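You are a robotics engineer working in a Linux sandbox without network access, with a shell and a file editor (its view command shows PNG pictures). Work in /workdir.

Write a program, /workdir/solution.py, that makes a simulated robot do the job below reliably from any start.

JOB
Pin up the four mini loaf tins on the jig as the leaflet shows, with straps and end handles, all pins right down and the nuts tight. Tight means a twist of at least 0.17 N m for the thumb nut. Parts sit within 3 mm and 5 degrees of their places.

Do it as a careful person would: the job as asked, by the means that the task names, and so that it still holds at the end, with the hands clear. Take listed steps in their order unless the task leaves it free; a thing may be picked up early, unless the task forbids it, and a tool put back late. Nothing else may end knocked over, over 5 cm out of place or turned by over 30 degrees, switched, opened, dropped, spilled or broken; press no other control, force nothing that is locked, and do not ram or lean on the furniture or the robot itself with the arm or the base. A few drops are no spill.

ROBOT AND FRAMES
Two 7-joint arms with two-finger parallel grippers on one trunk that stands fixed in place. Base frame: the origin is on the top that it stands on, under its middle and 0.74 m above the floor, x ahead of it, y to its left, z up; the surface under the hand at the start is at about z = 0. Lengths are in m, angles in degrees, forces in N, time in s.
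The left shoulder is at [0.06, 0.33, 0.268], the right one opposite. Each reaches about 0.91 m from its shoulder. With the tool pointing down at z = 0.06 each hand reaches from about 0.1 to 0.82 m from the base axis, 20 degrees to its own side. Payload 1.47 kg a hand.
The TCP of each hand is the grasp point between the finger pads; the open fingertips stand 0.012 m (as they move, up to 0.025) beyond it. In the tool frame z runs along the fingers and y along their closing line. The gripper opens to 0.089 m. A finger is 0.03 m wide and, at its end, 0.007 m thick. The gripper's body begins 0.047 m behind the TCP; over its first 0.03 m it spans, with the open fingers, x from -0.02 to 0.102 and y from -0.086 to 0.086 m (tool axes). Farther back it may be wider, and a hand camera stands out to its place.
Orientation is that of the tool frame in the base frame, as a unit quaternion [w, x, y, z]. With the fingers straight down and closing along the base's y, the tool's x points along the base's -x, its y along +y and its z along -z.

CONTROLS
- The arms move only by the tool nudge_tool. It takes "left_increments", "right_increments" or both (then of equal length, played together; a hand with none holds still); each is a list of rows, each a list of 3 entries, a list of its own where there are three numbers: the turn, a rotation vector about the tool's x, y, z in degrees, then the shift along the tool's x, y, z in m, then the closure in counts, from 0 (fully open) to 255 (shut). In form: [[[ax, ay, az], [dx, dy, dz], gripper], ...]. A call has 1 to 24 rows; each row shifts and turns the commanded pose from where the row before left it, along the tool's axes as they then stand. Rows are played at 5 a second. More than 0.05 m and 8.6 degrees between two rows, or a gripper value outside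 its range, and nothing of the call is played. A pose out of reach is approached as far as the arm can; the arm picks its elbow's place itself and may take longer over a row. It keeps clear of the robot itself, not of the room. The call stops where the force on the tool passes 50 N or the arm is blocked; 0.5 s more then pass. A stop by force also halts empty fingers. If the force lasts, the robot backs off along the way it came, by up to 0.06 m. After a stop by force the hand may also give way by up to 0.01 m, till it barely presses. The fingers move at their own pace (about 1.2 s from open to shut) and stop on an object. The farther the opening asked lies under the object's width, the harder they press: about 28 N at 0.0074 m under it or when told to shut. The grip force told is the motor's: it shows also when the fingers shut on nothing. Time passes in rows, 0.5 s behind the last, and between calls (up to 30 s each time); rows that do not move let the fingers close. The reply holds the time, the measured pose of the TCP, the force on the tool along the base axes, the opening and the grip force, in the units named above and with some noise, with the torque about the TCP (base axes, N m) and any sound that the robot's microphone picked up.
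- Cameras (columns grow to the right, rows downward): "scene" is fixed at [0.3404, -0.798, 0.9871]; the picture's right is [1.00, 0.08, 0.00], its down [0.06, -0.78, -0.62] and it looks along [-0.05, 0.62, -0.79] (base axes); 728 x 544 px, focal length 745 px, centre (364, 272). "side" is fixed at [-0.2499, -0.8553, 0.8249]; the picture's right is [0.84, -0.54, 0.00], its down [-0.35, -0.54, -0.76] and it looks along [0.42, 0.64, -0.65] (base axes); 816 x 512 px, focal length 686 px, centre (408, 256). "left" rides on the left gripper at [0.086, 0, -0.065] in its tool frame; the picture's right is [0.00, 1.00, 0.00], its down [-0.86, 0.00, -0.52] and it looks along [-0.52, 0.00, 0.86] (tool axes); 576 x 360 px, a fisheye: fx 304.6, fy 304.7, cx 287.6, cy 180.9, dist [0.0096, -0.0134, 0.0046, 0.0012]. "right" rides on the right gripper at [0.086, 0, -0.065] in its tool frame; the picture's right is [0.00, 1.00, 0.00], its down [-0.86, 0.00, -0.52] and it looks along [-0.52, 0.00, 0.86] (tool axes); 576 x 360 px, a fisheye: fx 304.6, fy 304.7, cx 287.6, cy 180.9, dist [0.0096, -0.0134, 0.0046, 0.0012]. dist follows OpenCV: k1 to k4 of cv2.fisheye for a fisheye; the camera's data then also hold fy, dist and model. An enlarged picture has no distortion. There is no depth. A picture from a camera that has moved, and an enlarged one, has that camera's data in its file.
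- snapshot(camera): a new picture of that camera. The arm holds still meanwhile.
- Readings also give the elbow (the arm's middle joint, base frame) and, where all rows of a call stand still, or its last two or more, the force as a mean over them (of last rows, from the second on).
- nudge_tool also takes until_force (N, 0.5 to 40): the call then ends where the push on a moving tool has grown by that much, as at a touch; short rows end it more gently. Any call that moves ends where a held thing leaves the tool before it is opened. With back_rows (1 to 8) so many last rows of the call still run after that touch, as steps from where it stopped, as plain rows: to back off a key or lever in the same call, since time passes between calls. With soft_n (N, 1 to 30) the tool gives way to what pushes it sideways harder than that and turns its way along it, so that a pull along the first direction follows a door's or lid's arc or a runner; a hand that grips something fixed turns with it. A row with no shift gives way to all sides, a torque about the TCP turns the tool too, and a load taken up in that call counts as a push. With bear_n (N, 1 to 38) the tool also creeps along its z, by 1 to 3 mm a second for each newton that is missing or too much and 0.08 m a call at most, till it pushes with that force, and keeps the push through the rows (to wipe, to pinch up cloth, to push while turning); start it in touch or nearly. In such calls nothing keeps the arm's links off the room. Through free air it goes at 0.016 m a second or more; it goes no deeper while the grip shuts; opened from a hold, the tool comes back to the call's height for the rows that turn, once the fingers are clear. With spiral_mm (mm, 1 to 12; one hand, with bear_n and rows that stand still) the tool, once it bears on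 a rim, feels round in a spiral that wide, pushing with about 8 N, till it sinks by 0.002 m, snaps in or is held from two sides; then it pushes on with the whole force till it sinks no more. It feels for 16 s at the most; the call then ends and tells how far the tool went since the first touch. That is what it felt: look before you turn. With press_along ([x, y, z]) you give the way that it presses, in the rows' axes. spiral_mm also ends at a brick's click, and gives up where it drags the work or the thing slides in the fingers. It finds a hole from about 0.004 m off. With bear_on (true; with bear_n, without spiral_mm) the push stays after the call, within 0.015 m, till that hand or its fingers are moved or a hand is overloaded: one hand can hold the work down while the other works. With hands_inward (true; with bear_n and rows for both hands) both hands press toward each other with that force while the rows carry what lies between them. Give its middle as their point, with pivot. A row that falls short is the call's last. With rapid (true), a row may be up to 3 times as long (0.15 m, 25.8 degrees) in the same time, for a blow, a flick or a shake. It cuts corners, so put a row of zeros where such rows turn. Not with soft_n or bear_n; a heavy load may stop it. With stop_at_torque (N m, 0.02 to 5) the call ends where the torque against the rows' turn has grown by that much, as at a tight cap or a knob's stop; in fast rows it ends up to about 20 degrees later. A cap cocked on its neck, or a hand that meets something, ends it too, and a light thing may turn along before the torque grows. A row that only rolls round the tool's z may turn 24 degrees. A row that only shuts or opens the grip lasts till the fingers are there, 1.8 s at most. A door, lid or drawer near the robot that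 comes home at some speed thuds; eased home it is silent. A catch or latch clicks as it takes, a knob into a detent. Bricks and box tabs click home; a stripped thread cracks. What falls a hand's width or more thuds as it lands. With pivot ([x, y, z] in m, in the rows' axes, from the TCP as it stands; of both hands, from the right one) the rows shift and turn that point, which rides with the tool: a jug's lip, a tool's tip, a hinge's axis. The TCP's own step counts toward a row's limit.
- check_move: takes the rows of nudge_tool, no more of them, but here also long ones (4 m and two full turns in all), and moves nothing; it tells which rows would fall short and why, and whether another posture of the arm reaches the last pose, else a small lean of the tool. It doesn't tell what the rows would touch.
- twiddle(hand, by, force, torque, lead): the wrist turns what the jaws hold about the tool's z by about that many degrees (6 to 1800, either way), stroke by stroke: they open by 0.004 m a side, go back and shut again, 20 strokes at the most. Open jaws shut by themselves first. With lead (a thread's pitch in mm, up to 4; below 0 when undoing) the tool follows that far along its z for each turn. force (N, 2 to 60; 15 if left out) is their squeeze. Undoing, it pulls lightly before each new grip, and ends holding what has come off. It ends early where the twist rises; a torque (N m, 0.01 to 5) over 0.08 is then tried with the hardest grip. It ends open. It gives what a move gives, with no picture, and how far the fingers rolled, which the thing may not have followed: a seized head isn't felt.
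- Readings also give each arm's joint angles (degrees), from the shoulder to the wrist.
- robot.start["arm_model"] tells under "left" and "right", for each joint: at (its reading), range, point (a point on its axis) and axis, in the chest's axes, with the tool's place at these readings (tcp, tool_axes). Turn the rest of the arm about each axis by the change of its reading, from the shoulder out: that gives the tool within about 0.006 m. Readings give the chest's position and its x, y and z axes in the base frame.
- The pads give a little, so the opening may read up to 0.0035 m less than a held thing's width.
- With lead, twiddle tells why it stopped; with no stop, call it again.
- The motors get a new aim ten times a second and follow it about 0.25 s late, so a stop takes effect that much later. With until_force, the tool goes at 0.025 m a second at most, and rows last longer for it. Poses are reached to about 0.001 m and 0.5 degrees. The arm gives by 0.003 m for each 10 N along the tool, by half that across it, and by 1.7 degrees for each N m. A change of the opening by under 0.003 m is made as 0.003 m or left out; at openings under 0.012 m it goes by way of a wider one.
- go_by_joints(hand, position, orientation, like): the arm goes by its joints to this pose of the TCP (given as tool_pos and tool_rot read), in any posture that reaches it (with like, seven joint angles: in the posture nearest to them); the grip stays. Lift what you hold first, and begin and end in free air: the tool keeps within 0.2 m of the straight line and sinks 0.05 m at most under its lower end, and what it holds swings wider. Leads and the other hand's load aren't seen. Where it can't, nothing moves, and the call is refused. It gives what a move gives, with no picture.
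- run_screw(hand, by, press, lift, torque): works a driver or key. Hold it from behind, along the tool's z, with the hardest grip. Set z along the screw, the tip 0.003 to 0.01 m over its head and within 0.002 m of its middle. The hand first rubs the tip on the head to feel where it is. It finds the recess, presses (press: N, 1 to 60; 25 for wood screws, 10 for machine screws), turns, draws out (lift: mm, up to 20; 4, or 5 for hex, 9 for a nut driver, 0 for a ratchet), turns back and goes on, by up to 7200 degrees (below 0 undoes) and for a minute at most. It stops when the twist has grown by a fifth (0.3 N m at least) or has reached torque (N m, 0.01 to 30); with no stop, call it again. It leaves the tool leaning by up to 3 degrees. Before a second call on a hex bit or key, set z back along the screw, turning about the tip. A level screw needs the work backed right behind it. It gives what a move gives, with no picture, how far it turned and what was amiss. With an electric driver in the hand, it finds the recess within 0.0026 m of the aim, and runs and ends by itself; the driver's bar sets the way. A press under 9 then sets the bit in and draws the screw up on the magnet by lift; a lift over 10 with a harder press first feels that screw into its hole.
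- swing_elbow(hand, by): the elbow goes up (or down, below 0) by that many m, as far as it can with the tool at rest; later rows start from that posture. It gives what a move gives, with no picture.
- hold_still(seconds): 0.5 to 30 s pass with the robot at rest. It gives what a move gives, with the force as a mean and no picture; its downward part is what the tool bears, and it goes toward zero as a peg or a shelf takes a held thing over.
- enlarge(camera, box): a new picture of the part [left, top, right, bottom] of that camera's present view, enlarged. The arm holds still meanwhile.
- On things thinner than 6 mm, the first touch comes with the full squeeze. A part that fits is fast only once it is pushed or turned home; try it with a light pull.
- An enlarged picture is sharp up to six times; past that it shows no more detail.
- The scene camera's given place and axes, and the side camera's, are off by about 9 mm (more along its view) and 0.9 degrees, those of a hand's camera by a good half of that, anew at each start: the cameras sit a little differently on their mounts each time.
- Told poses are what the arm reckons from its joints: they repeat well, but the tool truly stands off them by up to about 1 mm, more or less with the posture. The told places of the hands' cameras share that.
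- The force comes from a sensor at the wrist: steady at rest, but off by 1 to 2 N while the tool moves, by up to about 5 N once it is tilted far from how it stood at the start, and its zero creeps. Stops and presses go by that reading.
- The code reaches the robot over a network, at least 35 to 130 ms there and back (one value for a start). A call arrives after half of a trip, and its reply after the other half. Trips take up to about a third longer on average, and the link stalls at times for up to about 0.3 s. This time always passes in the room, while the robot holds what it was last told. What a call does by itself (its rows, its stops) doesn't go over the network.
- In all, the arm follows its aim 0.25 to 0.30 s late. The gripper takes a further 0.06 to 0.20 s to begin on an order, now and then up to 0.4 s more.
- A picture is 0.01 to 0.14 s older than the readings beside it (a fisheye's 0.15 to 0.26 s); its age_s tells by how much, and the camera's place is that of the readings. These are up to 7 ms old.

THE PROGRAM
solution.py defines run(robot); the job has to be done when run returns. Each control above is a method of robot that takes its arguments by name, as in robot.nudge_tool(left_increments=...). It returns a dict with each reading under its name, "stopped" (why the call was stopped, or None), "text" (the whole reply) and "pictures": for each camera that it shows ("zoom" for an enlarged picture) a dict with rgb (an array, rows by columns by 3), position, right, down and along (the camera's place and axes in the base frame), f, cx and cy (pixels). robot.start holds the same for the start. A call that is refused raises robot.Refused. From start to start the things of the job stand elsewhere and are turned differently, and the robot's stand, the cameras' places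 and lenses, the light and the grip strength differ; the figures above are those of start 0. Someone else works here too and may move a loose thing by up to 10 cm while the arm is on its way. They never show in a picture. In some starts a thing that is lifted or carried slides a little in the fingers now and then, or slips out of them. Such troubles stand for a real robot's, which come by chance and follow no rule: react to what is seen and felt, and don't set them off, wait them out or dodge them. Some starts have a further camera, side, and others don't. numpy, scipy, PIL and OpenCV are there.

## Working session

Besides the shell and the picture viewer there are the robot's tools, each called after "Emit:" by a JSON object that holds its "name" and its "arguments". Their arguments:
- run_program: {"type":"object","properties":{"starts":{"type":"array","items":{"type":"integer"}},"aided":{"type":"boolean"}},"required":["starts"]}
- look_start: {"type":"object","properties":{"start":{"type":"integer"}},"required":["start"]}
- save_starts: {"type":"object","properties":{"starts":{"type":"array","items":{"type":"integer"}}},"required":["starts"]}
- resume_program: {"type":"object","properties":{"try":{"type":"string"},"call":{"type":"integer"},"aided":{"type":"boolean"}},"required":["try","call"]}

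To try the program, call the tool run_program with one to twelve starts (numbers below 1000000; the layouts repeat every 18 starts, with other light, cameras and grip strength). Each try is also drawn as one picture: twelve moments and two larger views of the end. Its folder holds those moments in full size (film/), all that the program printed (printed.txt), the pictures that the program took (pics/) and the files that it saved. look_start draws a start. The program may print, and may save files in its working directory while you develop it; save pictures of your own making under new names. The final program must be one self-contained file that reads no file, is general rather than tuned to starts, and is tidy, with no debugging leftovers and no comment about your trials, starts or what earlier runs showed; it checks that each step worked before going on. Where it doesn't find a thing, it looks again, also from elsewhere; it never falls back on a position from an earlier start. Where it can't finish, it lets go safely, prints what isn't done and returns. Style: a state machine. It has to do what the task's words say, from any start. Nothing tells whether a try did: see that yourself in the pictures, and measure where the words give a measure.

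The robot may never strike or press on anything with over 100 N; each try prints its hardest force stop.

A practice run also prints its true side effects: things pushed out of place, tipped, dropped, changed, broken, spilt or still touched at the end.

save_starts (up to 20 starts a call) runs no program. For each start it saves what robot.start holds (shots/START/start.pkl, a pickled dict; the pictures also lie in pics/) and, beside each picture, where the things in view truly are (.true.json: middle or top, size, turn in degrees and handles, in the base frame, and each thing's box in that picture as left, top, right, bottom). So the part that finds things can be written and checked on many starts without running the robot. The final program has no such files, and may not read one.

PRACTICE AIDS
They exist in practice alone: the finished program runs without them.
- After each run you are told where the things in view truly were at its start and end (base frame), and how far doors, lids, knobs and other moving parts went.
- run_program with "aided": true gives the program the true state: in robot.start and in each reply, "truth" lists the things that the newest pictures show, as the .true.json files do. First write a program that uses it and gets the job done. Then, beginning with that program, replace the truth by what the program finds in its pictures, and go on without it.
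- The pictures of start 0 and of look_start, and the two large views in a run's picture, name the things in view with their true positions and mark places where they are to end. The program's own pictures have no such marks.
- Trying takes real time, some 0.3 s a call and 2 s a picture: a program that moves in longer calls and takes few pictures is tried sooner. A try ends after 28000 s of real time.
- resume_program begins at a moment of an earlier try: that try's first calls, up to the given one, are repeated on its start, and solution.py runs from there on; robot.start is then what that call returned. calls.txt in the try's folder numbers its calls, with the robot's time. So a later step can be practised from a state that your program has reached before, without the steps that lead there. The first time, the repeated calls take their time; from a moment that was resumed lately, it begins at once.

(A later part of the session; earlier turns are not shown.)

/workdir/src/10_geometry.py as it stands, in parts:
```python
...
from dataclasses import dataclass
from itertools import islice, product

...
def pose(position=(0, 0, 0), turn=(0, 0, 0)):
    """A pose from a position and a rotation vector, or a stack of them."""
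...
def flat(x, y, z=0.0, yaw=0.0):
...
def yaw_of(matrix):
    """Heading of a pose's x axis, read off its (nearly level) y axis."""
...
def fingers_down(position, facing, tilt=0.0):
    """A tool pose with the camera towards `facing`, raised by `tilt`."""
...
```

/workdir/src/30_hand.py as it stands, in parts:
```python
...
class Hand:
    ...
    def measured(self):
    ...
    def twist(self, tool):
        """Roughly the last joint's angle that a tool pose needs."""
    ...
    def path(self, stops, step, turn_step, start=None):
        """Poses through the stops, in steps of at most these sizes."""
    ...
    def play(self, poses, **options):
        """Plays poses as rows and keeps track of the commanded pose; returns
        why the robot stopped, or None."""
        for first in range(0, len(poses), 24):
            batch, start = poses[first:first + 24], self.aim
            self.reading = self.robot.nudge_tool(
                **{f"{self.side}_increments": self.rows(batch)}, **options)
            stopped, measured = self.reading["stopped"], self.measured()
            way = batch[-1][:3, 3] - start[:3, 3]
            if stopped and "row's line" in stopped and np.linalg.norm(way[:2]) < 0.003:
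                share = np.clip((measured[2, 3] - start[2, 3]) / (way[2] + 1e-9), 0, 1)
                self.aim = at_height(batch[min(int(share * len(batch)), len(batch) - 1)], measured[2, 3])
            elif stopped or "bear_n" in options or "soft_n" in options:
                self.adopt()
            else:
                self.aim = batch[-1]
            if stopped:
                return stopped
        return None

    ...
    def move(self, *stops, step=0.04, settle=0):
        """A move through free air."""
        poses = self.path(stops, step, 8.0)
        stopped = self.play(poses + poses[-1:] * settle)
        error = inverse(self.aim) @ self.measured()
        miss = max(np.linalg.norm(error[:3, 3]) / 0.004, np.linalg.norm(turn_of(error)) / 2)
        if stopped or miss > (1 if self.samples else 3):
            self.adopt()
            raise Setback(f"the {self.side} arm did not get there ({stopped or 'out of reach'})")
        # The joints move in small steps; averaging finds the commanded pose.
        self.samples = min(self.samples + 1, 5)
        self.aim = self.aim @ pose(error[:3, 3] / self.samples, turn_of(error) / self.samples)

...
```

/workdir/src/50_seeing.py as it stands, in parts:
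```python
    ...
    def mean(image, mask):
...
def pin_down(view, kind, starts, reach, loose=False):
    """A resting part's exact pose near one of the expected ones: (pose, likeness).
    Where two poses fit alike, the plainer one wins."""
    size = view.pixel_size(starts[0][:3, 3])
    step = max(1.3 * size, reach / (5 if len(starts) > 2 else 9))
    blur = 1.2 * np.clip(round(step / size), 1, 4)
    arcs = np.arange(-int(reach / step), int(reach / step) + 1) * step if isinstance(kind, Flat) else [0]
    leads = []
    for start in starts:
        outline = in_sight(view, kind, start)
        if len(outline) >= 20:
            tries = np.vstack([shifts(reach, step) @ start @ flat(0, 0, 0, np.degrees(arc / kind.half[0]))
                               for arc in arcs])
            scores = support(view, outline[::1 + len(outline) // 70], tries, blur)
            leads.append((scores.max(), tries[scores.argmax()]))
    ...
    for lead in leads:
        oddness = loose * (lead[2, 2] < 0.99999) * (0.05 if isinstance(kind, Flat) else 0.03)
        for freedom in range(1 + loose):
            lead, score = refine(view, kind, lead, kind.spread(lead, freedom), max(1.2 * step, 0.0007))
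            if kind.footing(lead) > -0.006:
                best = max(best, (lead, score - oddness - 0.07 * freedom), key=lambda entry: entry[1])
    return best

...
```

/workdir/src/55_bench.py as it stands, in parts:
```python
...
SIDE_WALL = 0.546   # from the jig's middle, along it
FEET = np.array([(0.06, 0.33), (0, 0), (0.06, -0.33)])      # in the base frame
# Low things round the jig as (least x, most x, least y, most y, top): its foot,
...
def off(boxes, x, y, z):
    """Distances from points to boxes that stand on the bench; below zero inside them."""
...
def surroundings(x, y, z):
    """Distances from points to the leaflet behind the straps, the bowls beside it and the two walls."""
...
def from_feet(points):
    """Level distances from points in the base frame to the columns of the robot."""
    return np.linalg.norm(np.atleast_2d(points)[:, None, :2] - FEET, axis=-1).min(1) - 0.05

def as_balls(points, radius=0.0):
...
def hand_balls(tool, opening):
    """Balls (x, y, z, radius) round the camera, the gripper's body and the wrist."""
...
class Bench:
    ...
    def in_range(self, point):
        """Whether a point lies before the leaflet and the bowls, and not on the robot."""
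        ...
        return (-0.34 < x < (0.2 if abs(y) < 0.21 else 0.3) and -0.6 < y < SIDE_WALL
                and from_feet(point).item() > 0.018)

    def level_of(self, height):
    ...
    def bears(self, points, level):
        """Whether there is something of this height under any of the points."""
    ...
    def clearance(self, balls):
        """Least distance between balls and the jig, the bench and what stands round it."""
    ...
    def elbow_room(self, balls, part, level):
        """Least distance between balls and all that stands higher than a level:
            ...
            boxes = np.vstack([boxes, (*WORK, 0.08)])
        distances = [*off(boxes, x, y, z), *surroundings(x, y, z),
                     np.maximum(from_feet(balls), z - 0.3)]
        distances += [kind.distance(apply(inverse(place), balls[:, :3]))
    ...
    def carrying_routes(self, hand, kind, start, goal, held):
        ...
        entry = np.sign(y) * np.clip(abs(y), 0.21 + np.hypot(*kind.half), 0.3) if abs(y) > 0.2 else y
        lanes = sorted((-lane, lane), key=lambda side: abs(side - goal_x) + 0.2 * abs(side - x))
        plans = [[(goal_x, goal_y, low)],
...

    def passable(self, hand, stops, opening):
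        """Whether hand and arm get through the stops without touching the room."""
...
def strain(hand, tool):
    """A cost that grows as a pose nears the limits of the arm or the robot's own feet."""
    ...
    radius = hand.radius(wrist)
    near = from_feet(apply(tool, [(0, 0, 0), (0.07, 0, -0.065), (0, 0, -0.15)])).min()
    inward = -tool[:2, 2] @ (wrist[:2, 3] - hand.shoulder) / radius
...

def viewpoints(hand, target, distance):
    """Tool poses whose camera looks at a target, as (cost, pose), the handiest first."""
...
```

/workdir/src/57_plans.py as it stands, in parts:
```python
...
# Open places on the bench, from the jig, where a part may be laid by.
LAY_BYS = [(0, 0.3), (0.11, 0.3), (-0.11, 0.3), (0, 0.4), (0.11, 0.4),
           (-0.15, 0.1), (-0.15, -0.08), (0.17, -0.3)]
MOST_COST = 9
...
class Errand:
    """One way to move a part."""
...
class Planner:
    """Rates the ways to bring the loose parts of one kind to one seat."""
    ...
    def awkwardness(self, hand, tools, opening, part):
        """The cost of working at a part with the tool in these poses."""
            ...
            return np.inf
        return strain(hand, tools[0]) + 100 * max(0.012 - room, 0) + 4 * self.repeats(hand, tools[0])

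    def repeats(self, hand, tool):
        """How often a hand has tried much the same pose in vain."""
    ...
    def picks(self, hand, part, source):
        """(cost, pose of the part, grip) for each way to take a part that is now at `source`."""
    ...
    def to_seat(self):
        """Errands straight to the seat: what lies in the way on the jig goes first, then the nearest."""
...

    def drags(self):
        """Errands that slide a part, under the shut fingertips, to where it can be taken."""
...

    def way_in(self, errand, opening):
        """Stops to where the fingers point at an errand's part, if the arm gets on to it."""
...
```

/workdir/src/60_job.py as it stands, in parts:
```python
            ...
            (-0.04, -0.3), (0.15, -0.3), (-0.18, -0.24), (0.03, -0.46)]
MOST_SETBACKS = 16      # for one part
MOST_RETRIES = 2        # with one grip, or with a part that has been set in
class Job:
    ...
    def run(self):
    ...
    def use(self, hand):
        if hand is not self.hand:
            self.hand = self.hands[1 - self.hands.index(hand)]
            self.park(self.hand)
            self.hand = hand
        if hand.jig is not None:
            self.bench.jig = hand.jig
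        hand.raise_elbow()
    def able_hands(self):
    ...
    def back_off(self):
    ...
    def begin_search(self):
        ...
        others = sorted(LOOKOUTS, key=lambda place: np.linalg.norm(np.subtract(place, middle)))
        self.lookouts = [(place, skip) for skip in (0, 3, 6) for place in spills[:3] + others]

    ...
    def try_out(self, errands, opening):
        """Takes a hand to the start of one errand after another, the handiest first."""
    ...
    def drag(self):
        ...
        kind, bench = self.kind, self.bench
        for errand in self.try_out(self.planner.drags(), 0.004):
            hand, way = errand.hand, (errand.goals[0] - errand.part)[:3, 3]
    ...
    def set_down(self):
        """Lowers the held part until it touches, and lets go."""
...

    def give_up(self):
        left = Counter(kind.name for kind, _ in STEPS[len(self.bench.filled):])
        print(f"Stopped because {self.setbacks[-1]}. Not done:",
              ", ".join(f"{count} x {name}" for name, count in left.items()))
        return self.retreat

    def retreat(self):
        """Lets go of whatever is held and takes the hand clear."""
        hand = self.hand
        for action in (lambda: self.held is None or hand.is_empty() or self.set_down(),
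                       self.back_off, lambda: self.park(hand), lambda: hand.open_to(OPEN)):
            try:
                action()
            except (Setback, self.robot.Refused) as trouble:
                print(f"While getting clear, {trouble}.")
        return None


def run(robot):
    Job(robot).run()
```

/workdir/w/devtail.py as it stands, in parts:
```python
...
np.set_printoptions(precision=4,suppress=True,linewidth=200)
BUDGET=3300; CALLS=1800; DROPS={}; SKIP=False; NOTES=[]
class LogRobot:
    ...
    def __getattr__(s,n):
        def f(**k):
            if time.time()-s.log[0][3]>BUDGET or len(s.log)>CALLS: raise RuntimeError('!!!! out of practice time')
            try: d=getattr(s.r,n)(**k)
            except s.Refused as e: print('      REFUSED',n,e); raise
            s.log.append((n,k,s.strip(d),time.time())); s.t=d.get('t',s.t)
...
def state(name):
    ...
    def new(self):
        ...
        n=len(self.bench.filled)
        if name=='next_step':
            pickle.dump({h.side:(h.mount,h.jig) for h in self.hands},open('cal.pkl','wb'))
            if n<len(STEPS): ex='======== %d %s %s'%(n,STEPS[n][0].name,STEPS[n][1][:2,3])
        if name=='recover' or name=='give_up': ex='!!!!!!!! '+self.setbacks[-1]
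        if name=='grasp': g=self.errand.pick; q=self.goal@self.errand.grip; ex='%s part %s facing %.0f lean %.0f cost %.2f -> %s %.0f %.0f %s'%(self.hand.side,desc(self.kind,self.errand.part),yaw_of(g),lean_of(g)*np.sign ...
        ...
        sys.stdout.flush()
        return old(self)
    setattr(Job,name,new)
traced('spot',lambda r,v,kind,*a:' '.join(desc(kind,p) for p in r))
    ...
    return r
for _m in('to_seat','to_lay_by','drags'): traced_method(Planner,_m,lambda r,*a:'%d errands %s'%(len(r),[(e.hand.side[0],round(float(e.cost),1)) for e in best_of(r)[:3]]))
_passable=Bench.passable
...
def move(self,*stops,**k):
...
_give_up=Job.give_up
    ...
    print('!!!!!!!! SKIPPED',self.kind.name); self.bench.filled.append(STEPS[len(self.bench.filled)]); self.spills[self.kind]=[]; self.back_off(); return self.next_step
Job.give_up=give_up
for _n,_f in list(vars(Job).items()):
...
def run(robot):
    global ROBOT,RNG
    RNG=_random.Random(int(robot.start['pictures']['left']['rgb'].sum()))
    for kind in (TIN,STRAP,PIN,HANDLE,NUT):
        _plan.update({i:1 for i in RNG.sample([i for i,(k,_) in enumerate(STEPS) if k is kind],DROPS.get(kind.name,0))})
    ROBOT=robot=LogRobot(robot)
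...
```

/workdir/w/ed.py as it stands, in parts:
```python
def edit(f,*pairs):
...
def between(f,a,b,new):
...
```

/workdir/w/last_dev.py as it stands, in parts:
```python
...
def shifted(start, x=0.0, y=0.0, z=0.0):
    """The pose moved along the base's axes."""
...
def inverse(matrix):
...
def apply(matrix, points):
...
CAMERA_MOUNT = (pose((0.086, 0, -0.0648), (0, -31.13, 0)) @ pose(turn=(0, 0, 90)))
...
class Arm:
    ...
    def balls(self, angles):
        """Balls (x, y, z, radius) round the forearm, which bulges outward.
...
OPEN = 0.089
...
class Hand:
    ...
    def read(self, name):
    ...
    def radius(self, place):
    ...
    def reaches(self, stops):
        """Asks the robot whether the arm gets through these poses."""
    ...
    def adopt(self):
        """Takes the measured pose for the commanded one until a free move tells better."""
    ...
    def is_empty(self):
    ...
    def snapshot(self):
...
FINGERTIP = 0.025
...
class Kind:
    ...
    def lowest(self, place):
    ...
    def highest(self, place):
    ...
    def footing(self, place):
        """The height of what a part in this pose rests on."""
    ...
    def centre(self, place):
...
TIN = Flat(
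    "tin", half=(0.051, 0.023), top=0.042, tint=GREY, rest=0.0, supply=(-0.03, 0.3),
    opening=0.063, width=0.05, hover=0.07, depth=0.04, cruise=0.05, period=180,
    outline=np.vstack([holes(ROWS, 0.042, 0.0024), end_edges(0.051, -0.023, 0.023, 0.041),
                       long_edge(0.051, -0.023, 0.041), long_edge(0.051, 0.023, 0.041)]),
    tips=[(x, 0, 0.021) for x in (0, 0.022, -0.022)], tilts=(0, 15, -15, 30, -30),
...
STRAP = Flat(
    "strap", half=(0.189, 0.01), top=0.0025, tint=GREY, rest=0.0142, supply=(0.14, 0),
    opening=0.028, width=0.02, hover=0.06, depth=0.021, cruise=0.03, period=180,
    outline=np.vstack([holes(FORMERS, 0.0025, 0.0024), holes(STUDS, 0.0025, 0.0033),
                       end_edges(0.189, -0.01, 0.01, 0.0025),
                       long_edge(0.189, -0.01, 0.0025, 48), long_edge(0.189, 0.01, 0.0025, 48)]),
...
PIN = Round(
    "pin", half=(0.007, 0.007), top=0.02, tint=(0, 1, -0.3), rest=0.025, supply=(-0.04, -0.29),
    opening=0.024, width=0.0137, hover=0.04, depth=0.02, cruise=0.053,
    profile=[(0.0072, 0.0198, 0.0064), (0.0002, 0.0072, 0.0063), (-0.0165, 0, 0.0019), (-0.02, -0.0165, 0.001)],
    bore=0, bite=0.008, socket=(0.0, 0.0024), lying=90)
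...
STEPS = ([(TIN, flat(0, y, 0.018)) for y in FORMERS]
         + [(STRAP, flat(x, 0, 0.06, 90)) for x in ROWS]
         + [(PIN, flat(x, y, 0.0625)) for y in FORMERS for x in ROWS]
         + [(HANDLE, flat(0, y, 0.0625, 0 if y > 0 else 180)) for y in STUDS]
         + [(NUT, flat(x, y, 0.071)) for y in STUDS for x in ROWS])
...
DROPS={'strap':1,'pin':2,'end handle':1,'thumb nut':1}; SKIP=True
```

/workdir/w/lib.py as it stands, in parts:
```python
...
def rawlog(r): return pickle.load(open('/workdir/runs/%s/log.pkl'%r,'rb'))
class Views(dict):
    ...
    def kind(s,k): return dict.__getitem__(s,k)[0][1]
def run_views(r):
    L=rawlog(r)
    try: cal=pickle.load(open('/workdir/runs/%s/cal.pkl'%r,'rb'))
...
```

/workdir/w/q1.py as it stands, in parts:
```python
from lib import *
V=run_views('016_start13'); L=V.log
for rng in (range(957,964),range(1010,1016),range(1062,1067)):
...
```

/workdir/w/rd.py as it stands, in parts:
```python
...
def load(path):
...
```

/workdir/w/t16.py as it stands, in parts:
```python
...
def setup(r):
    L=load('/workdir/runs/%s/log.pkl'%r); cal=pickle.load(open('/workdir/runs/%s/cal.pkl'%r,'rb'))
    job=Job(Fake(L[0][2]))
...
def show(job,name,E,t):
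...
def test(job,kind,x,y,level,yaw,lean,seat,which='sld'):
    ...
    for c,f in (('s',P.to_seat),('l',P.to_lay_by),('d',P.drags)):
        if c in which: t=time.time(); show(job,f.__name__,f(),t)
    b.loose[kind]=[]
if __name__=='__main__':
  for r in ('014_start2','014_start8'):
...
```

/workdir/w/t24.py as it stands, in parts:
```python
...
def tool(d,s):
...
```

```bash
cd /workdir; cp -r src w/src_v3; cat w/ed.py; cat > w/e1.py <<'E'
from ed import *
edit('30_hand.py',
('''            stopped, measured = self.reading["stopped"], self.measured()
''','''            stopped, measured = self.reading["stopped"], self.measured()
            if "out of reach" in self.reading["text"] and np.linalg.norm((batch[-1] - measured)[:3, 3]) > 0.003:
                stopped = stopped or "out of reach"
'''),
("({stopped or 'out of reach'})","({stopped or 'it fell short'})"))
edit('50_seeing.py',
('''        oddness = loose * (lead[2, 2] < 0.99999) * (0.05 if isinstance(kind, Flat) else 0.03)
''','''        oddness = loose * (lead[2, 2] < 0.99999) * (0.05 if isinstance(kind, Flat) else 0.03)
        looseness = 0.07 if isinstance(kind, Flat) else 0.12
'''),
("score - oddness - 0.07 * freedom","score - oddness - looseness * freedom"))
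edit('55_bench.py',
("FEET = np.array([(0.06, 0.33), (0, 0), (0.06, -0.33)])      # in the base frame",
 "FEET = np.array([(0.06, 0.33, 0.06), (0, 0, 0.035), (0.06, -0.33, 0.06)])   # x, y, radius in the base frame"),
("    return np.linalg.norm(np.atleast_2d(points)[:, None, :2] - FEET, axis=-1).min(1) - 0.05",
 "    return (np.linalg.norm(np.atleast_2d(points)[:, None, :2] - FEET[:, :2], axis=-1) - FEET[:, 2]).min(1)"),
("from_feet(point).item() > 0.018","from_feet(point).item() > 0.002"),
('''        distances = [*off(boxes, x, y, z), *surroundings(x, y, z),
                     np.maximum(from_feet(balls), z - 0.3)]''','''        distances = [*off(boxes, x, y, z), *surroundings(x, y, z), np.maximum(from_feet(balls), z - 0.16)]'''))
between('55_bench.py','''        lanes = sorted((-lane''','''    def passable''','''        plans = [(0, [(goal_x, goal_y, low)]),
                 *((1 + abs(side - goal_x) + 0.2 * abs(side - x),
                    [(side, entry, low), (side, goal_y, low), (side, goal_y, last), (goal_x, goal_y, last)])
                   for side in (-lane, lane)),
                 *((2 + height, [(x, y, height), (goal_x, goal_y, height)]) for height in (high, 0.14))]
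        routes = []
        for cost, plan in plans:
            stops = [self.jig @ shifted(end, px - goal_x, py - goal_y, pz - kind.lowest(end)) @ inverse(held)
                     for px, py, pz in plan]
            loads = [apply(tool @ held, kind.hull) for tool in [start] + hand.path(stops, 0.02, 10, start)]
            feet = [from_feet(load).min() for load in loads]
            if (min(feet) > min(0.015, feet[0] - 0.002)
                    and (plan[0][2] >= high or self.clearance(as_balls(np.vstack(loads[1:]))) > 0.007)):
                routes.append((cost + 5 * np.maximum(0.1 - np.array(feet), 0).mean() / 0.5,
                               stops + [shifted(goal, z=kind.depth + 0.008) @ inverse(held)]))
        return [stops for _, stops in sorted(routes, key=lambda entry: entry[0])]

''')
edit('55_bench.py',("cost + 5 * np.maximum(0.1 - np.array(feet), 0).mean() / 0.5","cost + 20 * np.maximum(0.1 - np.array(feet), 0).mean()"))
between('55_bench.py','''    near = from_feet(apply(tool''','''def viewpoints''','''    balls = np.vstack([hand_balls(tool, 0.03)[:8], as_balls(apply(tool, [(0, 0, FINGERTIP)]), 0.015)])
    near = (from_feet(balls) - balls[:, 3]).min()
    inward = -tool[:2, 2] @ (wrist[:2, 3] - hand.shoulder) / radius
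    return (25 * max(0.25 - radius, 0) + 300 * max(0.185 - radius, 0) + 25 * max(radius - 0.66, 0)
            + 20 * max(0.06 - near, 0) + 100 * max(0.025 - near, 0)
            + 6 * max(inward - 0.35, 0) + (hand.twist(tool) / 180) ** 4)


''')
edit('57_plans.py',
('''LAY_BYS = [(0, 0.3), (0.11, 0.3), (-0.11, 0.3), (0, 0.4), (0.11, 0.4),
           (-0.15, 0.1), (-0.15, -0.08), (0.17, -0.3)]''','''LAY_BYS = [(0, 0.29), (0.11, 0.29), (-0.1, 0.29), (0, 0.39), (0.11, 0.39)]'''),
('''        return strain(hand, tools[0]) + 100 * max(0.012 - room, 0) + 4 * self.repeats(hand, tools[0])
''','''        eye, middle = apply(tools[0], CAMERA_MOUNT[:3, 3] - (0, 0, self.kind.hover)), self.kind.centre(part)
        sight = as_balls(middle + np.linspace(0.1, 0.6, 8)[:, None] * (eye - middle))
        hidden = self.bench.elbow_room(sight, part, self.kind.footing(part)) < 0.003
        return (strain(hand, tools[0]) + 100 * max(0.012 - room, 0) + 2 * hidden
                + 4 * self.repeats(hand, tools[0]))
'''))
E
cd w; python3 e1.py; grep -n "def between" -A12 ed.py >/dev/null; cd ..; sed -n '/def carrying_routes/,/def viewpoints/p' src/55_bench.py
```

```text
def edit(f,*pairs):
    s=open('/workdir/src/'+f).read()
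    for a,b in pairs:
        assert s.count(a)==1,(f,a,s.count(a))
        s=s.replace(a,b)
    open('/workdir/src/'+f,'w').write(s)
def between(f,a,b,new):
    s=open('/workdir/src/'+f).read(); i=s.index(a); j=s.index(b,i) if b else len(s)
    open('/workdir/src/'+f,'w').write(s[:i]+new+s[j:])
    def carrying_routes(self, hand, kind, start, goal, held):
        """Ways to bring a held part over a goal, the safest first: low, and beside
        the jig rather than over it, so that a part which slips comes to no harm."""
        end = inverse(self.jig) @ goal
        x, y, _ = self.local((start @ held)[:3, 3])
        goal_x, goal_y, _ = end[:3, 3]
        low = max([kind.cruise] + [kind.highest(place) + 0.008 for place in self.loose[kind]])
        high = max(0.095, kind.lowest(end) + kind.depth + 0.019)
        last = high if self.on_jig(goal[:3, 3]) else low
        lane = max(0.095 + abs(apply(end, kind.hull)[:, 0] - goal_x).max(), 0.117)
        entry = np.sign(y) * np.clip(abs(y), 0.21 + np.hypot(*kind.half), 0.3) if abs(y) > 0.2 else y
        plans = [(0, [(goal_x, goal_y, low)]),
                 *((1 + abs(side - goal_x) + 0.2 * abs(side - x),
                    [(side, entry, low), (side, goal_y, low), (side, goal_y, last), (goal_x, goal_y, last)])
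                   for side in (-lane, lane)),
                 *((2 + height, [(x, y, height), (goal_x, goal_y, height)]) for height in (high, 0.14))]
        routes = []
        for cost, plan in plans:
            stops = [self.jig @ shifted(end, px - goal_x, py - goal_y, pz - kind.lowest(end)) @ inverse(held)
                     for px, py, pz in plan]
            loads = [apply(tool @ held, kind.hull) for tool in [start] + hand.path(stops, 0.02, 10, start)]
            feet = [from_feet(load).min() for load in loads]
            if (min(feet) > min(0.015, feet[0] - 0.002)
                    and (plan[0][2] >= high or self.clearance(as_balls(np.vstack(loads[1:]))) > 0.007)):
                routes.append((cost + 20 * np.maximum(0.1 - np.array(feet), 0).mean(),
                               stops + [shifted(goal, z=kind.depth + 0.008) @ inverse(held)]))
        return [stops for _, stops in sorted(routes, key=lambda entry: entry[0])]

    def passable(self, hand, stops, opening):
        """Whether hand and arm get through the stops without touching the room."""
        tools = hand.path(stops, 0.06, 15)
        postures = hand.arm.follow(hand.read("joint angles"), tools)
        for track, margin in (([hand_balls(tool, opening) for tool in tools], 0.003),
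                              ([hand.arm.balls(angles) for angles in postures], 0.012)):
            room = [self.clearance(balls) for balls in track]
            if min(room) < min(margin, room[0] - 0.002):
                return False
        return hand.reaches(stops)


def strain(hand, tool):
    """A cost that grows as a pose nears the limits of the arm or the robot's own feet."""
    wrist = tool @ pose(WRIST)
    radius = hand.radius(wrist)
    balls = np.vstack([hand_balls(tool, 0.03)[:8], as_balls(apply(tool, [(0, 0, FINGERTIP)]), 0.015)])
    near = (from_feet(balls) - balls[:, 3]).min()
    inward = -tool[:2, 2] @ (wrist[:2, 3] - hand.shoulder) / radius
    return (25 * max(0.25 - radius, 0) + 300 * max(0.185 - radius, 0) + 25 * max(radius - 0.66, 0)
            + 20 * max(0.06 - near, 0) + 100 * max(0.025 - near, 0)
            + 6 * max(inward - 0.35, 0) + (hand.twist(tool) / 180) ** 4)


def viewpoints(hand, target, distance):
```

```bash
cd /workdir; cat > w/e1.py <<'E'
from ed import *
edit('55_bench.py',("cost + 20 * np.maximum(0.1 - np.array(feet), 0).mean()","cost + 8 * np.maximum(0.1 - np.array(feet), 0).mean()"))
between('57_plans.py','''    def drags(self):''','''    def way_in''','''    def slides(self, part):
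        """The best level shifts that bring a part to where it can be taken, as (cost, shift)."""
        kind, bench = self.kind, self.bench
        hull, level, rated = apply(part, kind.hull), kind.footing(part), []
        least = min(bench.elbow_room(as_balls(hull), part, level), 0.003) - 0.002
        for angle in range(0, 360, 15):
            options = []
            for length in (0.005, 0.012, 0.025, 0.05, 0.08, 0.11):
                way = apply(flat(0, 0, 0, yaw_of(bench.jig) + angle), (length, 0, 0))
                track = np.vstack([hull + share * way for share in np.linspace(0, 1, 12)])
                goal = shifted(part, *way)
                if (bench.elbow_room(as_balls(track), part, level) < least
                        or not bench.in_range(goal[:3, 3]) or not bench.bears(hull + way, bench.level_of(level))):
                    break
                costs = [cost for hand in self.hands for cost, _, _ in self.picks(hand, goal, part)]
                options += [(min(costs) + 8 * length, way)] if costs else []
            rated += sorted(options, key=lambda entry: entry[0])[:1]
        return sorted(rated, key=lambda entry: entry[0])[:5]

    def drags(self):
        """Errands that slide a part under the shut fingertips: by its middle or,
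        if it is flat, by its leading end."""
        kind = self.kind
        for part in self.bench.loose[kind]:
            middle = np.array([*kind.centre(part)[:2], kind.highest(part)])
            for extra, way in self.slides(part):
                ahead = way / np.linalg.norm(way)
                spots = [(0, middle - 0.4 * kind.half[1] * ahead)]
                if isinstance(kind, Flat):
                    along = ahead @ part[:3, 0]
                    spots.append((2.5 - 2 * abs(along), middle + 0.7 * np.sign(along) * kind.half[0] * part[:3, 0]))
                for (effort, top), hand, facing, tilt in product(spots, self.hands, range(0, 360, 30), (0, 20, -20, 40)):
                    tool = fingers_down(top, facing, tilt) @ pose((0.014 * np.sign(tilt), 0, -FINGERTIP))
                    track = [shifted(tool, *share * way[:2], 0.003) for share in (0, 0.3, 0.6, 1)]
                    cost = (extra + effort + self.awkwardness(hand, track, 0, part)) / 2 + abs(tilt) / 60
                    yield Errand(cost, hand, part, inverse(part) @ tool, [shifted(part, *way)])

''')
edit('60_job.py',
('''        hand = self.hand
        hand.adopt()
        if hand.aim[2, 3] < 0.15:
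            hand.move(hand.aim @ pose((0, 0, -0.04)), step=0.015)
''','''        """Draws a hand that is low away from whatever it is at."""
        hand = self.hand
        hand.adopt()
        if hand.aim[2, 3] < 0.15:
            outward = (hand.aim[:2, 3] - hand.shoulder) / hand.radius(hand.aim)
            ways = [-0.04 * hand.aim[:3, 2], (0, 0, 0.04), (*0.02 * outward, 0.04)]
            way = next((way for way in ways if hand.reaches([shifted(hand.aim, *way)])), ways[1])
            hand.move(shifted(hand.aim, *way), step=0.015)
'''),
("MOST_SETBACKS = 16 ","MOST_SETBACKS = 24 "),
("for skip in (0, 3, 6) for place","for skip in (0, 4) for place"),
("self.try_out(self.planner.drags(), 0.004)","self.try_out(list(self.planner.drags()), 0.004)"),
)
between('60_job.py','''    def retreat(self):''','''def run(robot)''','''    def let_go(self):
        if self.held is not None and not self.hand.is_empty():
            self.set_down()

    def retreat(self):
        """Lets go of whatever is held and takes the hand clear."""
        hand = self.hand
        for action in (self.let_go, self.back_off, partial(self.park, hand), partial(hand.open_to, OPEN)):
            try:
                action()
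            except (Setback, self.robot.Refused) as trouble:
                print(f"While getting clear, {trouble}.")
        return None


''')
edit('10_geometry.py',("from itertools import","from functools import partial\nfrom itertools import"))
s=open('/workdir/w/devtail.py').read()
s=s.replace("BUDGET=3300; CALLS=1800; DROPS={}; SKIP=False; NOTES=[]","BUDGET=2400; CALLS=1800; STEP_CALLS=330; DROPS={}; SKIP=False; NOTES=[]; RESUME=None; STOP_AT=99; MARK=[0]; SEED=0\nclass TooLong(Exception): pass")
s=s.replace("""            try: d=getattr(s.r,n)(**k)
""","""            if len(s.log)-MARK[0]>STEP_CALLS: MARK[0]=len(s.log); raise TooLong()
            try: d=getattr(s.r,n)(**k)
""")
s=s.replace("""        if name=='next_step':
""","""        if name=='next_step':
            MARK[0]=len(ROBOT.log)
            if n>=STOP_AT: return self.retreat
""")
s=s.replace("""        return old(self)
    setattr(Job,name,new)""","""        try: return old(self)
        except TooLong:
            self.setbacks.append('too many calls for one part'); return self.give_up
    setattr(Job,name,new)""")
a=s.index("def give_up(self):"); b=s.index("Job.give_up=give_up")
s=s[:a]+'''def give_up(self):
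    if not SKIP or self.kind is None or self.kind in (TIN,STRAP) or self.held is not None or len(self.bench.filled)>=len(STEPS): return _give_up(self)
    print('!!!!!!!! SKIPPED',self.kind.name); self.bench.filled.append(STEPS[len(self.bench.filled)]); self.spills[self.kind]=[]; self.bench.loose[self.kind]=[]
    while len(self.bench.filled)<len(STEPS) and STEPS[len(self.bench.filled)][0] is self.kind and not self.planner.to_seat() and 0: pass
    try: self.back_off()
    except Setback: return self.retreat
    return self.next_step
_find_jig=Job.find_jig
def find_jig(self):
    if not RESUME: return _find_jig(self)
    for h in self.hands:
        h.mount,h.jig=(None if m is None else np.array(m) for m in RESUME['cal'][h.side])
    self.hand=min(self.hands,key=lambda h:h.aim[2,3]); self.bench.jig=self.hand.jig; self.bench.filled=STEPS[:RESUME['filled']]
    return self.next_step
Job.find_jig=find_jig
'''+s[b:]
s=s.replace("""    RNG=_random.Random(int(robot.start['pictures']['left']['rgb'].sum()))
""","""    global RESUME
    if RESUME:
        reading=robot.hold_still(seconds=0.5); pics={h:robot.snapshot(camera=h)['pictures'][h] for h in('left','right')}
        key=min(RESUME,key=lambda k:abs(k-reading['t'])); RESUME=RESUME[key]
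        class R:
            start={**reading,'arm_model':RESUME['arm_model'],'chest position':[0,0,0.268],'pictures':pics}
            def __getattr__(s,n,r=robot): return getattr(r,n)
        robot=R()
    RNG=_random.Random(int(robot.start['pictures']['left']['rgb'].sum())+SEED)
""")
s=s.replace("""        _plan.update({i:1 for i in RNG.sample([i for i,(k,_) in enumerate(STEPS) if k is kind],DROPS.get(kind.name,0))})""","""        _plan.update({i:1 for i in RNG.sample([i for i,(k,_) in enumerate(STEPS) if k is kind],DROPS.get(kind.name,0))})""")
s=s.replace("lambda r,*a:'%d errands %s'%(len(r),","lambda r,*a:'%d errands %s'%(len(r),")
s=s.replace("for _m in('to_seat','to_lay_by','drags'):","_drags=Planner.drags; Planner.drags=lambda s:list(_drags(s))\nfor _m in('to_seat','to_lay_by','drags'):")
open('/workdir/w/devtail.py','w').write(s)
E
cd w; python3 e1.py; cd ..; w/build.sh dev; cat > w/t27.py <<'E'
exec(open('/workdir/w/t16.py').read().split("if __name__")[0].replace("L=load('/workdir/runs/%s/log.pkl'%r)","L=rawlog(r)").replace("show(job,f.__name__,f(),t)","show(job,f.__name__,list(f()),t)"))
job=setup('016_start1'); test(job,TIN,0.094-0.3,0.236-0.05,0,8,0,3)
job=setup('016_start12'); test(job,TIN,-0.128,0.066,0,58,0,3)
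job=setup('016_start13'); b=job.bench
def lying(x,y,yaw):
    p=b.jig@flat(x,y,0,yaw)@pose(turn=(0,90,0)); p=shifted(p,z=-PIN.footing(p)); return shifted(p,*(apply(b.jig,(x,y,0))-PIN.centre(p))[:2])
b.loose[PIN]=[lying(0.109,0.058,87),lying(0.116,0.033,85)]
P=Planner(b,job.able_hands(),PIN,STEPS[12][1])
for f in(P.to_seat,P.to_lay_by,P.drags): t=time.time(); show(job,f.__name__,list(f()),t)
for yaw in (0,45,90,135,180,270): test(job,PIN,0.11,0.0,0,yaw,90,8,'sl')
E
cd w; python3 t27.py
```

```text
1998 solution.py
tin -0.206 0.186 0 yaw 8 lean 0
   to_seat 0.0s 2  r c6.0 f188 l30 -> [-0.    0.12] f180 l30 | l c8.8 f188 l30 -> [0.   0.12] f180 l30 
   to_lay_by 5.1s 2  r c5.2 f188 l30 -> [0.   0.39] f60 l30 | l c7.1 f188 l30 -> [0.11 0.39] f60 l30 
   drags 5.7s 960  r c2.1 f60 l40 -> [-0.15  0.13] f60 l40 | r c2.3 f60 l40 -> [-0.17  0.12] f60 l40 
tin -0.128 0.066 0 yaw 58 lean 0
   to_seat 0.0s 2  l c8.4 f238 l30 -> [0.   0.12] f180 l30 | l c8.5 f238 l30 -> [0.   0.12] f180 l30 
   to_lay_by 2.3s 2  l c5.6 f238 l30 -> [-0.    0.39] f30 l30 | l c5.8 f238 l30 -> [-0.    0.39] f30 l30 
   drags 2.0s 480  l c3.2 f240 l40 -> [-0.13 -0.04] f240 l40 | l c3.3 f120 l40 -> [-0.13 -0.04] f120 l40 
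   to_seat 0.0s 2  l c6.3 f267 l55 -> [-0.03  0.12] f135 l-35 | l c7.0 f267 l45 -> [-0.03  0.12] f135 l-45 
   to_lay_by 2.7s 11  l c1.5 f87 l-0 -> [0.11 0.29] f150 l-0 | l c1.6 f267 l-0 -> [0.11 0.39] f90 l0 
   drags 1.8s 480  l c0.6 f30 l-0 -> [0.11 0.06] f30 l-0 | l c0.6 f0 l0 -> [0.11 0.06] f0 l0 
pin 0.11 0.0 0 yaw 0 lean 90
   to_seat 0.0s 0 
   to_lay_by 1.3s 5  l c0.8 f-0 l-0 -> [0.11 0.29] f150 l-0 | l c1.0 f-0 l-0 -> [0.11 0.29] f150 l-0 
pin 0.11 0.0 0 yaw 45 lean 90
   to_seat 0.0s 0 
   to_lay_by 1.2s 5  l c1.4 f45 l-0 -> [0.11 0.29] f150 l-0 | l c1.4 f45 l-15 -> [0.11 0.29] f150 l-15 
pin 0.11 0.0 0 yaw 90 lean 90
   to_seat 0.0s 0 
   to_lay_by 1.6s 10  l c1.4 f270 l-0 -> [0.11 0.39] f90 l-0 | l c1.4 f90 l-0 -> [0.11 0.29] f150 l-0 
pin 0.11 0.0 0 yaw 135 lean 90
   to_seat 0.0s 0 
   to_lay_by 1.6s 5  l c1.1 f-45 l0 -> [0.11 0.39] f90 l0 | l c1.1 f-45 l-15 -> [0.11 0.39] f90 l-15 
pin 0.11 0.0 0 yaw 180 lean 90
   to_seat 0.0s 0 
   to_lay_by 1.5s 5  l c0.2 f-0 l-0 -> [0.11 0.39] f90 l-0 | l c0.4 f-0 l-0 -> [0.11 0.39] f90 l-0 
pin 0.11 0.0 0 yaw 270 lean 90
   to_seat 0.0s 0 
   to_lay_by 1.4s 10  l c1.0 f90 l-0 -> [0.11 0.39] f90 l-0 | l c1.2 f90 l-0 -> [0.11 0.39] f90 l-0 
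```

Emit:
{"name": "run_program", "arguments": {"starts": [1,12]}}

```text
start 1: the program ran to its end; ended at 914 s after 697 calls; force stops 0; side effects: none; picture: runs/018_start1/film.png
truly, at the start (base frame, m): mini loaf tin middle [0.094, 0.236, 0.021], turned 98.0 degrees; mini loaf tin middle [0.25, 0.453, 0.021], turned 32.0 degrees; mini loaf tin middle [0.381, 0.308, 0.021], turned -80.0 degrees; mini loaf tin middle [0.459, 0.402, 0.021], turned -82.0 degrees; flat strap middle [0.418, 0.05, 0.015], turned -90.0 degrees; flat strap middle [0.466, 0.05, 0.015], turned -90.0 degrees; tack pin middle [0.195, -0.205, 0.025], turned -90.0 degrees; tack pin middle [0.195, -0.25, 0.025], turned -90.0 degrees; tack pin middle [0.238, -0.205, 0.025], turned -90.0 degrees; tack pin middle [0.238, -0.25, 0.025], turned -90.0 degrees; tack pin middle [0.281, -0.205, 0.025], turned -90.0 degrees; tack pin middle [0.281, -0.25, 0.025], turned -90.0 degrees; tack pin middle [0.324, -0.205, 0.025], turned -90.0 degrees; tack pin middle [0.324, -0.25, 0.025], turned -90.0 degrees; end handle middle [0.478, -0.229, 0.009], turned -82.0 degrees; end handle middle [0.415, -0.327, 0.009], turned -101.0 degrees
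truly, at the end (base frame, m): mini loaf tin middle [0.3, 0.167, 0.039], turned 90.0 degrees; mini loaf tin middle [0.3, 0.088, 0.039], turned -90.0 degrees; mini loaf tin middle [0.3, -0.067, 0.039], turned -90.0 degrees; mini loaf tin middle [0.3, 0.011, 0.039], turned -90.0 degrees; flat strap middle [0.268, 0.049, 0.061], turned -90.0 degrees; flat strap middle [0.333, 0.049, 0.061], turned -90.0 degrees; tack pin middle [0.332, 0.01, 0.063], turned -45.0 degrees; tack pin middle [0.268, 0.167, 0.063], turned 105.0 degrees; tack pin middle [0.268, 0.011, 0.063], turned -90.0 degrees; tack pin middle [0.268, 0.089, 0.063], turned -30.0 degrees; tack pin middle [0.268, -0.067, 0.063], turned -90.0 degrees; tack pin middle [0.225, 0.092, 0.019], turned -81.0 degrees; tack pin middle [0.332, -0.067, 0.063], turned -105.0 degrees; tack pin middle [0.332, 0.088, 0.063], turned -45.0 degrees; end handle middle [0.478, -0.229, 0.009], turned -82.0 degrees; end handle middle [0.415, -0.327, 0.009], turned -101.0 degrees
 707.7 #537 recover !!!!!!!! the pin lay otherwise than it had seemed
 736.8 #561 recover !!!!!!!! the pin lay where it could not be gripped
 766.3 #589 recover !!!!!!!! the left arm did not get there (stopped in row 8 (left hand): the held thing left the tool; the commanded pose is now the measured one)
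 795.3 #621 recover !!!!!!!! the pin had to be gripped afresh
 855.0 #658 recover !!!!!!!! the pin was not felt in its place
 903.9 #692 give_up !!!!!!!! too many calls for one part
Stopped because too many calls for one part. Not done: 2 x pin, 2 x end handle, 4 x thumb nut
END t 913.9

start 12: the program ran to its end; ended at 1401 s after 527 calls; force stops 0; side effects: none; picture: runs/018_start12/film.png
truly, at the start (base frame, m): mini loaf tin middle [0.162, 0.504, 0.021], turned -119.0 degrees; mini loaf tin middle [0.087, 0.635, 0.021], turned -44.0 degrees; mini loaf tin middle [0.31, 0.537, 0.021], turned -105.0 degrees; mini loaf tin middle [0.289, 0.719, 0.021], turned -78.0 degrees; flat strap middle [0.418, 0.25, 0.015], turned -90.0 degrees; flat strap middle [0.466, 0.25, 0.015], turned -90.0 degrees; tack pin middle [0.195, -0.005, 0.025], turned -90.0 degrees; tack pin middle [0.195, -0.05, 0.025], turned -90.0 degrees; tack pin middle [0.238, -0.005, 0.025], turned -90.0 degrees; tack pin middle [0.238, -0.05, 0.025], turned -90.0 degrees; tack pin middle [0.281, -0.005, 0.025], turned -90.0 degrees; tack pin middle [0.281, -0.05, 0.025], turned -90.0 degrees; tack pin middle [0.324, -0.005, 0.025], turned -90.0 degrees; tack pin middle [0.324, -0.05, 0.025], turned -90.0 degrees; end handle middle [0.489, -0.028, 0.009], turned -106.0 degrees; end handle middle [0.431, -0.135, 0.009], turned -77.0 degrees
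truly, at the end (base frame, m): mini loaf tin middle [0.3, 0.211, 0.039], turned 90.0 degrees; mini loaf tin middle [0.3, 0.367, 0.039], turned -90.0 degrees; mini loaf tin middle [0.3, 0.133, 0.039], turned -90.0 degrees; mini loaf tin middle [0.3, 0.289, 0.039], turned 90.0 degrees; flat strap middle [0.268, 0.25, 0.061], turned -90.0 degrees; flat strap middle [0.332, 0.25, 0.061], turned -90.0 degrees; tack pin middle [0.332, 0.211, 0.062], turned -45.0 degrees; tack pin middle [0.332, 0.367, 0.062], turned 0.0 degrees; tack pin middle [0.268, 0.211, 0.062], turned -45.0 degrees; tack pin middle [0.268, 0.367, 0.062], turned 0.0 degrees; tack pin middle [0.268, 0.133, 0.062], turned -90.0 degrees; tack pin middle [0.268, 0.289, 0.062], turned -45.0 degrees; tack pin middle [0.332, 0.133, 0.062], turned -90.0 degrees; tack pin middle [0.332, 0.289, 0.062], turned -45.0 degrees; end handle middle [0.3, 0.071, 0.071], turned -90.0 degrees; end handle middle [0.3, 0.429, 0.071], turned 90.0 degrees
 153.3 #98 recover !!!!!!!! the tin had to be gripped afresh
END t 1401.2
```

```bash
cd /workdir; grep -v "no way" runs/018_start1/out.txt | cut -c1-190 | awk '/======== 3 /{f=1} /======== 4 /{f=0} f' | head -30;  grep -v "no way" runs/018_start1/out.txt | cut -c1-190 | awk '/======== 12 /{f=1} f' | head -100
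```

```text
 188.5 #119 next_step ======== 3 tin [0.    0.117]
 188.5 #119 approach 
      #119 to_seat 2 errands [('r', 6.0), ('l', 8.8)]
      #128 to_lay_by 1 errands []
 193.3 #128 drag 
      #128 drags 960 errands [('r', 2.1), ('r', 2.2), ('r', 2.4)]
      #136 look 0.95 d [-4.6 -1.4  0. ] (-0.206 0.186 z0 l0 y8) 
      #138 nudge_tool {'until_force': 3} [0.1248, 0.2444, 0.0706] F [0.0, 0.1, 0.9] w 0.0036 row 10 (right): touch 
 225.2 #140 recover !!!!!!!! the tin lay where it could not be gripped
 228.1 #143 search 
      #149 spot (-0.165 0.118 z-0 l0 y3)
 235.3 #149 approach 
      #149 to_seat 48 errands [('r', 0.8), ('r', 1.0), ('r', 1.5)]
      #153 look 0.97 d [-0.2 -0.5 -0. ] (-0.166 0.118 z-0 l0 y3) 
 241.7 #154 grasp right part (-0.166 0.118 z-0 l0 y3) facing 3 lean 0 cost 0.75 -> seat 0 0 
 248.8 #157 carry w 0.0501 f 27.1
      #160 in_grip 0.96 d [ 0.5 -0.   0.4] [ 0.1 -0.2  0.3] 
      #163 nudge_tool {'until_force': 4} [0.2991, 0.1677, 0.0647] F [-0.3, -0.6, 0.7] w 0.0501 row 19 (right): touch 
 259.6 #164 check [0.298, 0.1676, 0.0647]
      #166 look 0.96 d [-0.9  0.3  0. ]  
 521.1 #361 next_step ======== 12 pin [-0.032  0.117]
 521.1 #361 approach 
      #361 to_seat 28 errands [('l', 2.1), ('l', 2.2), ('l', 2.3)]
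      #365 look 0.85 d [-1.3 -0.3  0. ] (-0.106 -0.302 z25 l0 y90) 
 526.3 #366 grasp left part (-0.106 -0.302 z25 l0 y90) facing 270 lean -0 cost 2.10 -> seat -45 -0 
 531.3 #369 carry w 0.0137 f 28.1
      #371 nudge_tool {} [0.418, 0.1661, 0.144] F [-0.4, 0.0, 0.0] w 0.0 row 24 (left): the held thing left the tool ['heard:thud']
 537.1 #371 recover !!!!!!!! the left arm did not get there (stopped in row 24 (left hand): the held thing left the tool; the commanded pose is now the measured one)
 540.8 #375 search 
      #382 spot 
 544.7 #382 search 
      #389 spot 
 549.4 #389 search 
      #395 spot 
 552.5 #395 search 
      #401 spot 
 557.0 #401 search 
      #409 spot 
 575.3 #409 search 
      #413 spot 
 579.4 #413 search 
      #423 spot 
 581.7 #423 search 
      #429 spot (0.219 0.472 z0 l90 y170)
 596.4 #429 approach 
      #429 to_seat 0 errands []
      #438 to_lay_by 14 errands [('l', 3.1), ('l', 3.2), ('l', 3.5)]
 596.4 #438 drag 
      #438 drags 480 errands [('l', 0.5), ('l', 0.5), ('l', 0.6)]
      #442 look 0.78 d [0.1 0.3 0. ] (0.219 0.472 z0 l90 y171) 
      #444 nudge_tool {'until_force': 3} [0.5235, 0.5274, 0.0422] F [-0.5, 0.2, 0.8] w 0.0036 row 9 (left): touch 
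 612.6 #446 recover !!!!!!!! the pin lay where it could not be gripped
 615.0 #449 search 
      #454 spot (0.223 0.464 z0 l90 y170)
 619.6 #454 approach 
      #454 to_seat 0 errands []
      #465 to_lay_by 13 errands [('l', 3.2), ('l', 4.9), ('l', 6.7)]
      #469 look 0.81 d [-1.1 -0.3 -0. ] (0.222 0.464 z0 l90 y171) 
 628.8 #470 grasp left part (0.222 0.464 z0 l90 y171) facing -9 lean 0 cost 4.86 -> LAYBY [0.11 0.39 0.01] -60 -0 
      #473 nudge_tool {} [0.5328, 0.511, 0.0743] F [-0.2, -0.5, -0.1] w 0.0 row 5 (left): the held thing left the tool 
 634.0 #473 recover !!!!!!!! the left arm did not get there (stopped in row 5 (left hand): the held thing left the tool; the commanded pose is now the measured one)
 637.5 #477 search 
 642.4 #479 search 
 646.0 #483 search 
      #489 spot 
 652.3 #489 search 
      #495 spot (0.227 0.464 z0 l90 y168)
 663.9 #495 approach 
      #495 to_seat 0 errands []
      #505 to_lay_by 12 errands [('l', 4.2), ('l', 6.0), ('l', 6.5)]
      #509 look 0.64 d [ 0.8 -0.6 -0.5] (0.227 0.463 z-2 l71 y168) 
 671.7 #509 recover !!!!!!!! the pin lay otherwise than it had seemed
 673.6 #511 search 
      #520 spot 
 688.2 #520 approach 
      #520 to_seat 0 errands []
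      #530 to_lay_by 9 errands [('l', 4.4), ('l', 6.6), ('l', 7.5)]
      #537 look 0.85 d [-1.   0.3  0.5] (0.226 0.463 z0 l90 y168) 
 707.7 #537 recover !!!!!!!! the pin lay otherwise than it had seemed
 709.6 #539 search 
      #543 spot 
 714.8 #543 approach 
      #543 to_seat 0 errands []
      #551 to_lay_by 9 errands [('l', 8.2)]
 719.3 #552 drag 
      #552 drags 480 errands [('l', 0.3), ('l', 0.3), ('l', 0.3)]
      #557 look 0.76 d [ 0.2  0.5 -0. ] (0.227 0.464 z0 l90 y167) 
      #559 nudge_tool {'until_force': 3} [0.5316, 0.5186, 0.0419] F [-0.2, 0.0, 0.9] w 0.0053 row 10 (left): touch 
 736.8 #561 recover !!!!!!!! the pin lay where it could not be gripped
 739.6 #564 search 
      #570 spot (0.215 0.454 z0 l90 y167)
 749.1 #570 approach 
      #570 to_seat 0 errands []
      #579 to_lay_by 18 errands [('l', 2.0), ('l', 2.0), ('l', 2.3)]
      #583 look 0.82 d [-0.9 -0.1  0. ] (0.214 0.454 z0 l90 y168) 
 758.9 #584 grasp left part (0.214 0.454 z0 l90 y168) facing -12 lean 0 cost 2.00 -> LAYBY [0.11 0.29 0.01] -60 0 
 764.1 #587 carry w 0.0132 f 27.8
      #589 nudge_tool {} [0.4226, 0.3195, 0.0602] F [0.3, -0.4, 0.2] w 0.0 row 8 (left): the held thing left the tool 
 766.3 #589 recover !!!!!!!! the left arm did not get there (stopped in row 8 (left hand): the held thing left the tool; the commanded pose is now the measured one)
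 769.8 #593 search 
      #598 spot (0.059 0.289 z0 l90 y116)
 774.7 #598 approach 
      #598 to_seat 0 errands []
      #609 to_lay_by 24 errands [('l', 1.5), ('l', 1.6), ('l', 1.6)]
      #613 look 0.87 d [-0.2 -0.  -0. ] (0.058 0.289 z-0 l90 y115) 
 783.8 #614 grasp left part (0.058 0.289 z-0 l90 y115) facing -65 lean 0 cost 1.46 -> LAYBY [0.11 0.29 0.01] -60 0 
 789.2 #617 carry w 0.0137 f 27.9
 790.9 #619 lay_by 
      #620 nudge_tool {'until_force': 3} [0.4182, 0.3273, 0.027] F [0.1, -0.2, 1.1] w 0.0137 row 13 (left): touch 
 795.3 #621 recover !!!!!!!! the pin had to be gripped afresh
 796.6 #623 search 
      #628 spot (0.118 0.279 z0 l90 y120)
 801.5 #628 approach 
      #628 to_seat 2 errands [('r', 4.7), ('l', 6.2)]
      #637 look 0.84 d [-2.2  0.4 -0. ] (0.118 0.278 z-0 l90 y119) 
 816.8 #638 grasp right part (0.118 0.278 z-0 l90 y119) facing 119 lean 45 cost 4.73 -> seat 225 -45 
 822.0 #641 carry w 0.0132 f 28.4
      #645 in_grip 0.89 d [ 5.7 -0.1  0.9] [ -0.4 -11.6   0. ] 
      #645 sight_socket [0. 0.]
      #647 in_grip 0.80 d [ 0.4 -0.2 -0.1] [ 0.5 -0.6 -0. ] 
```

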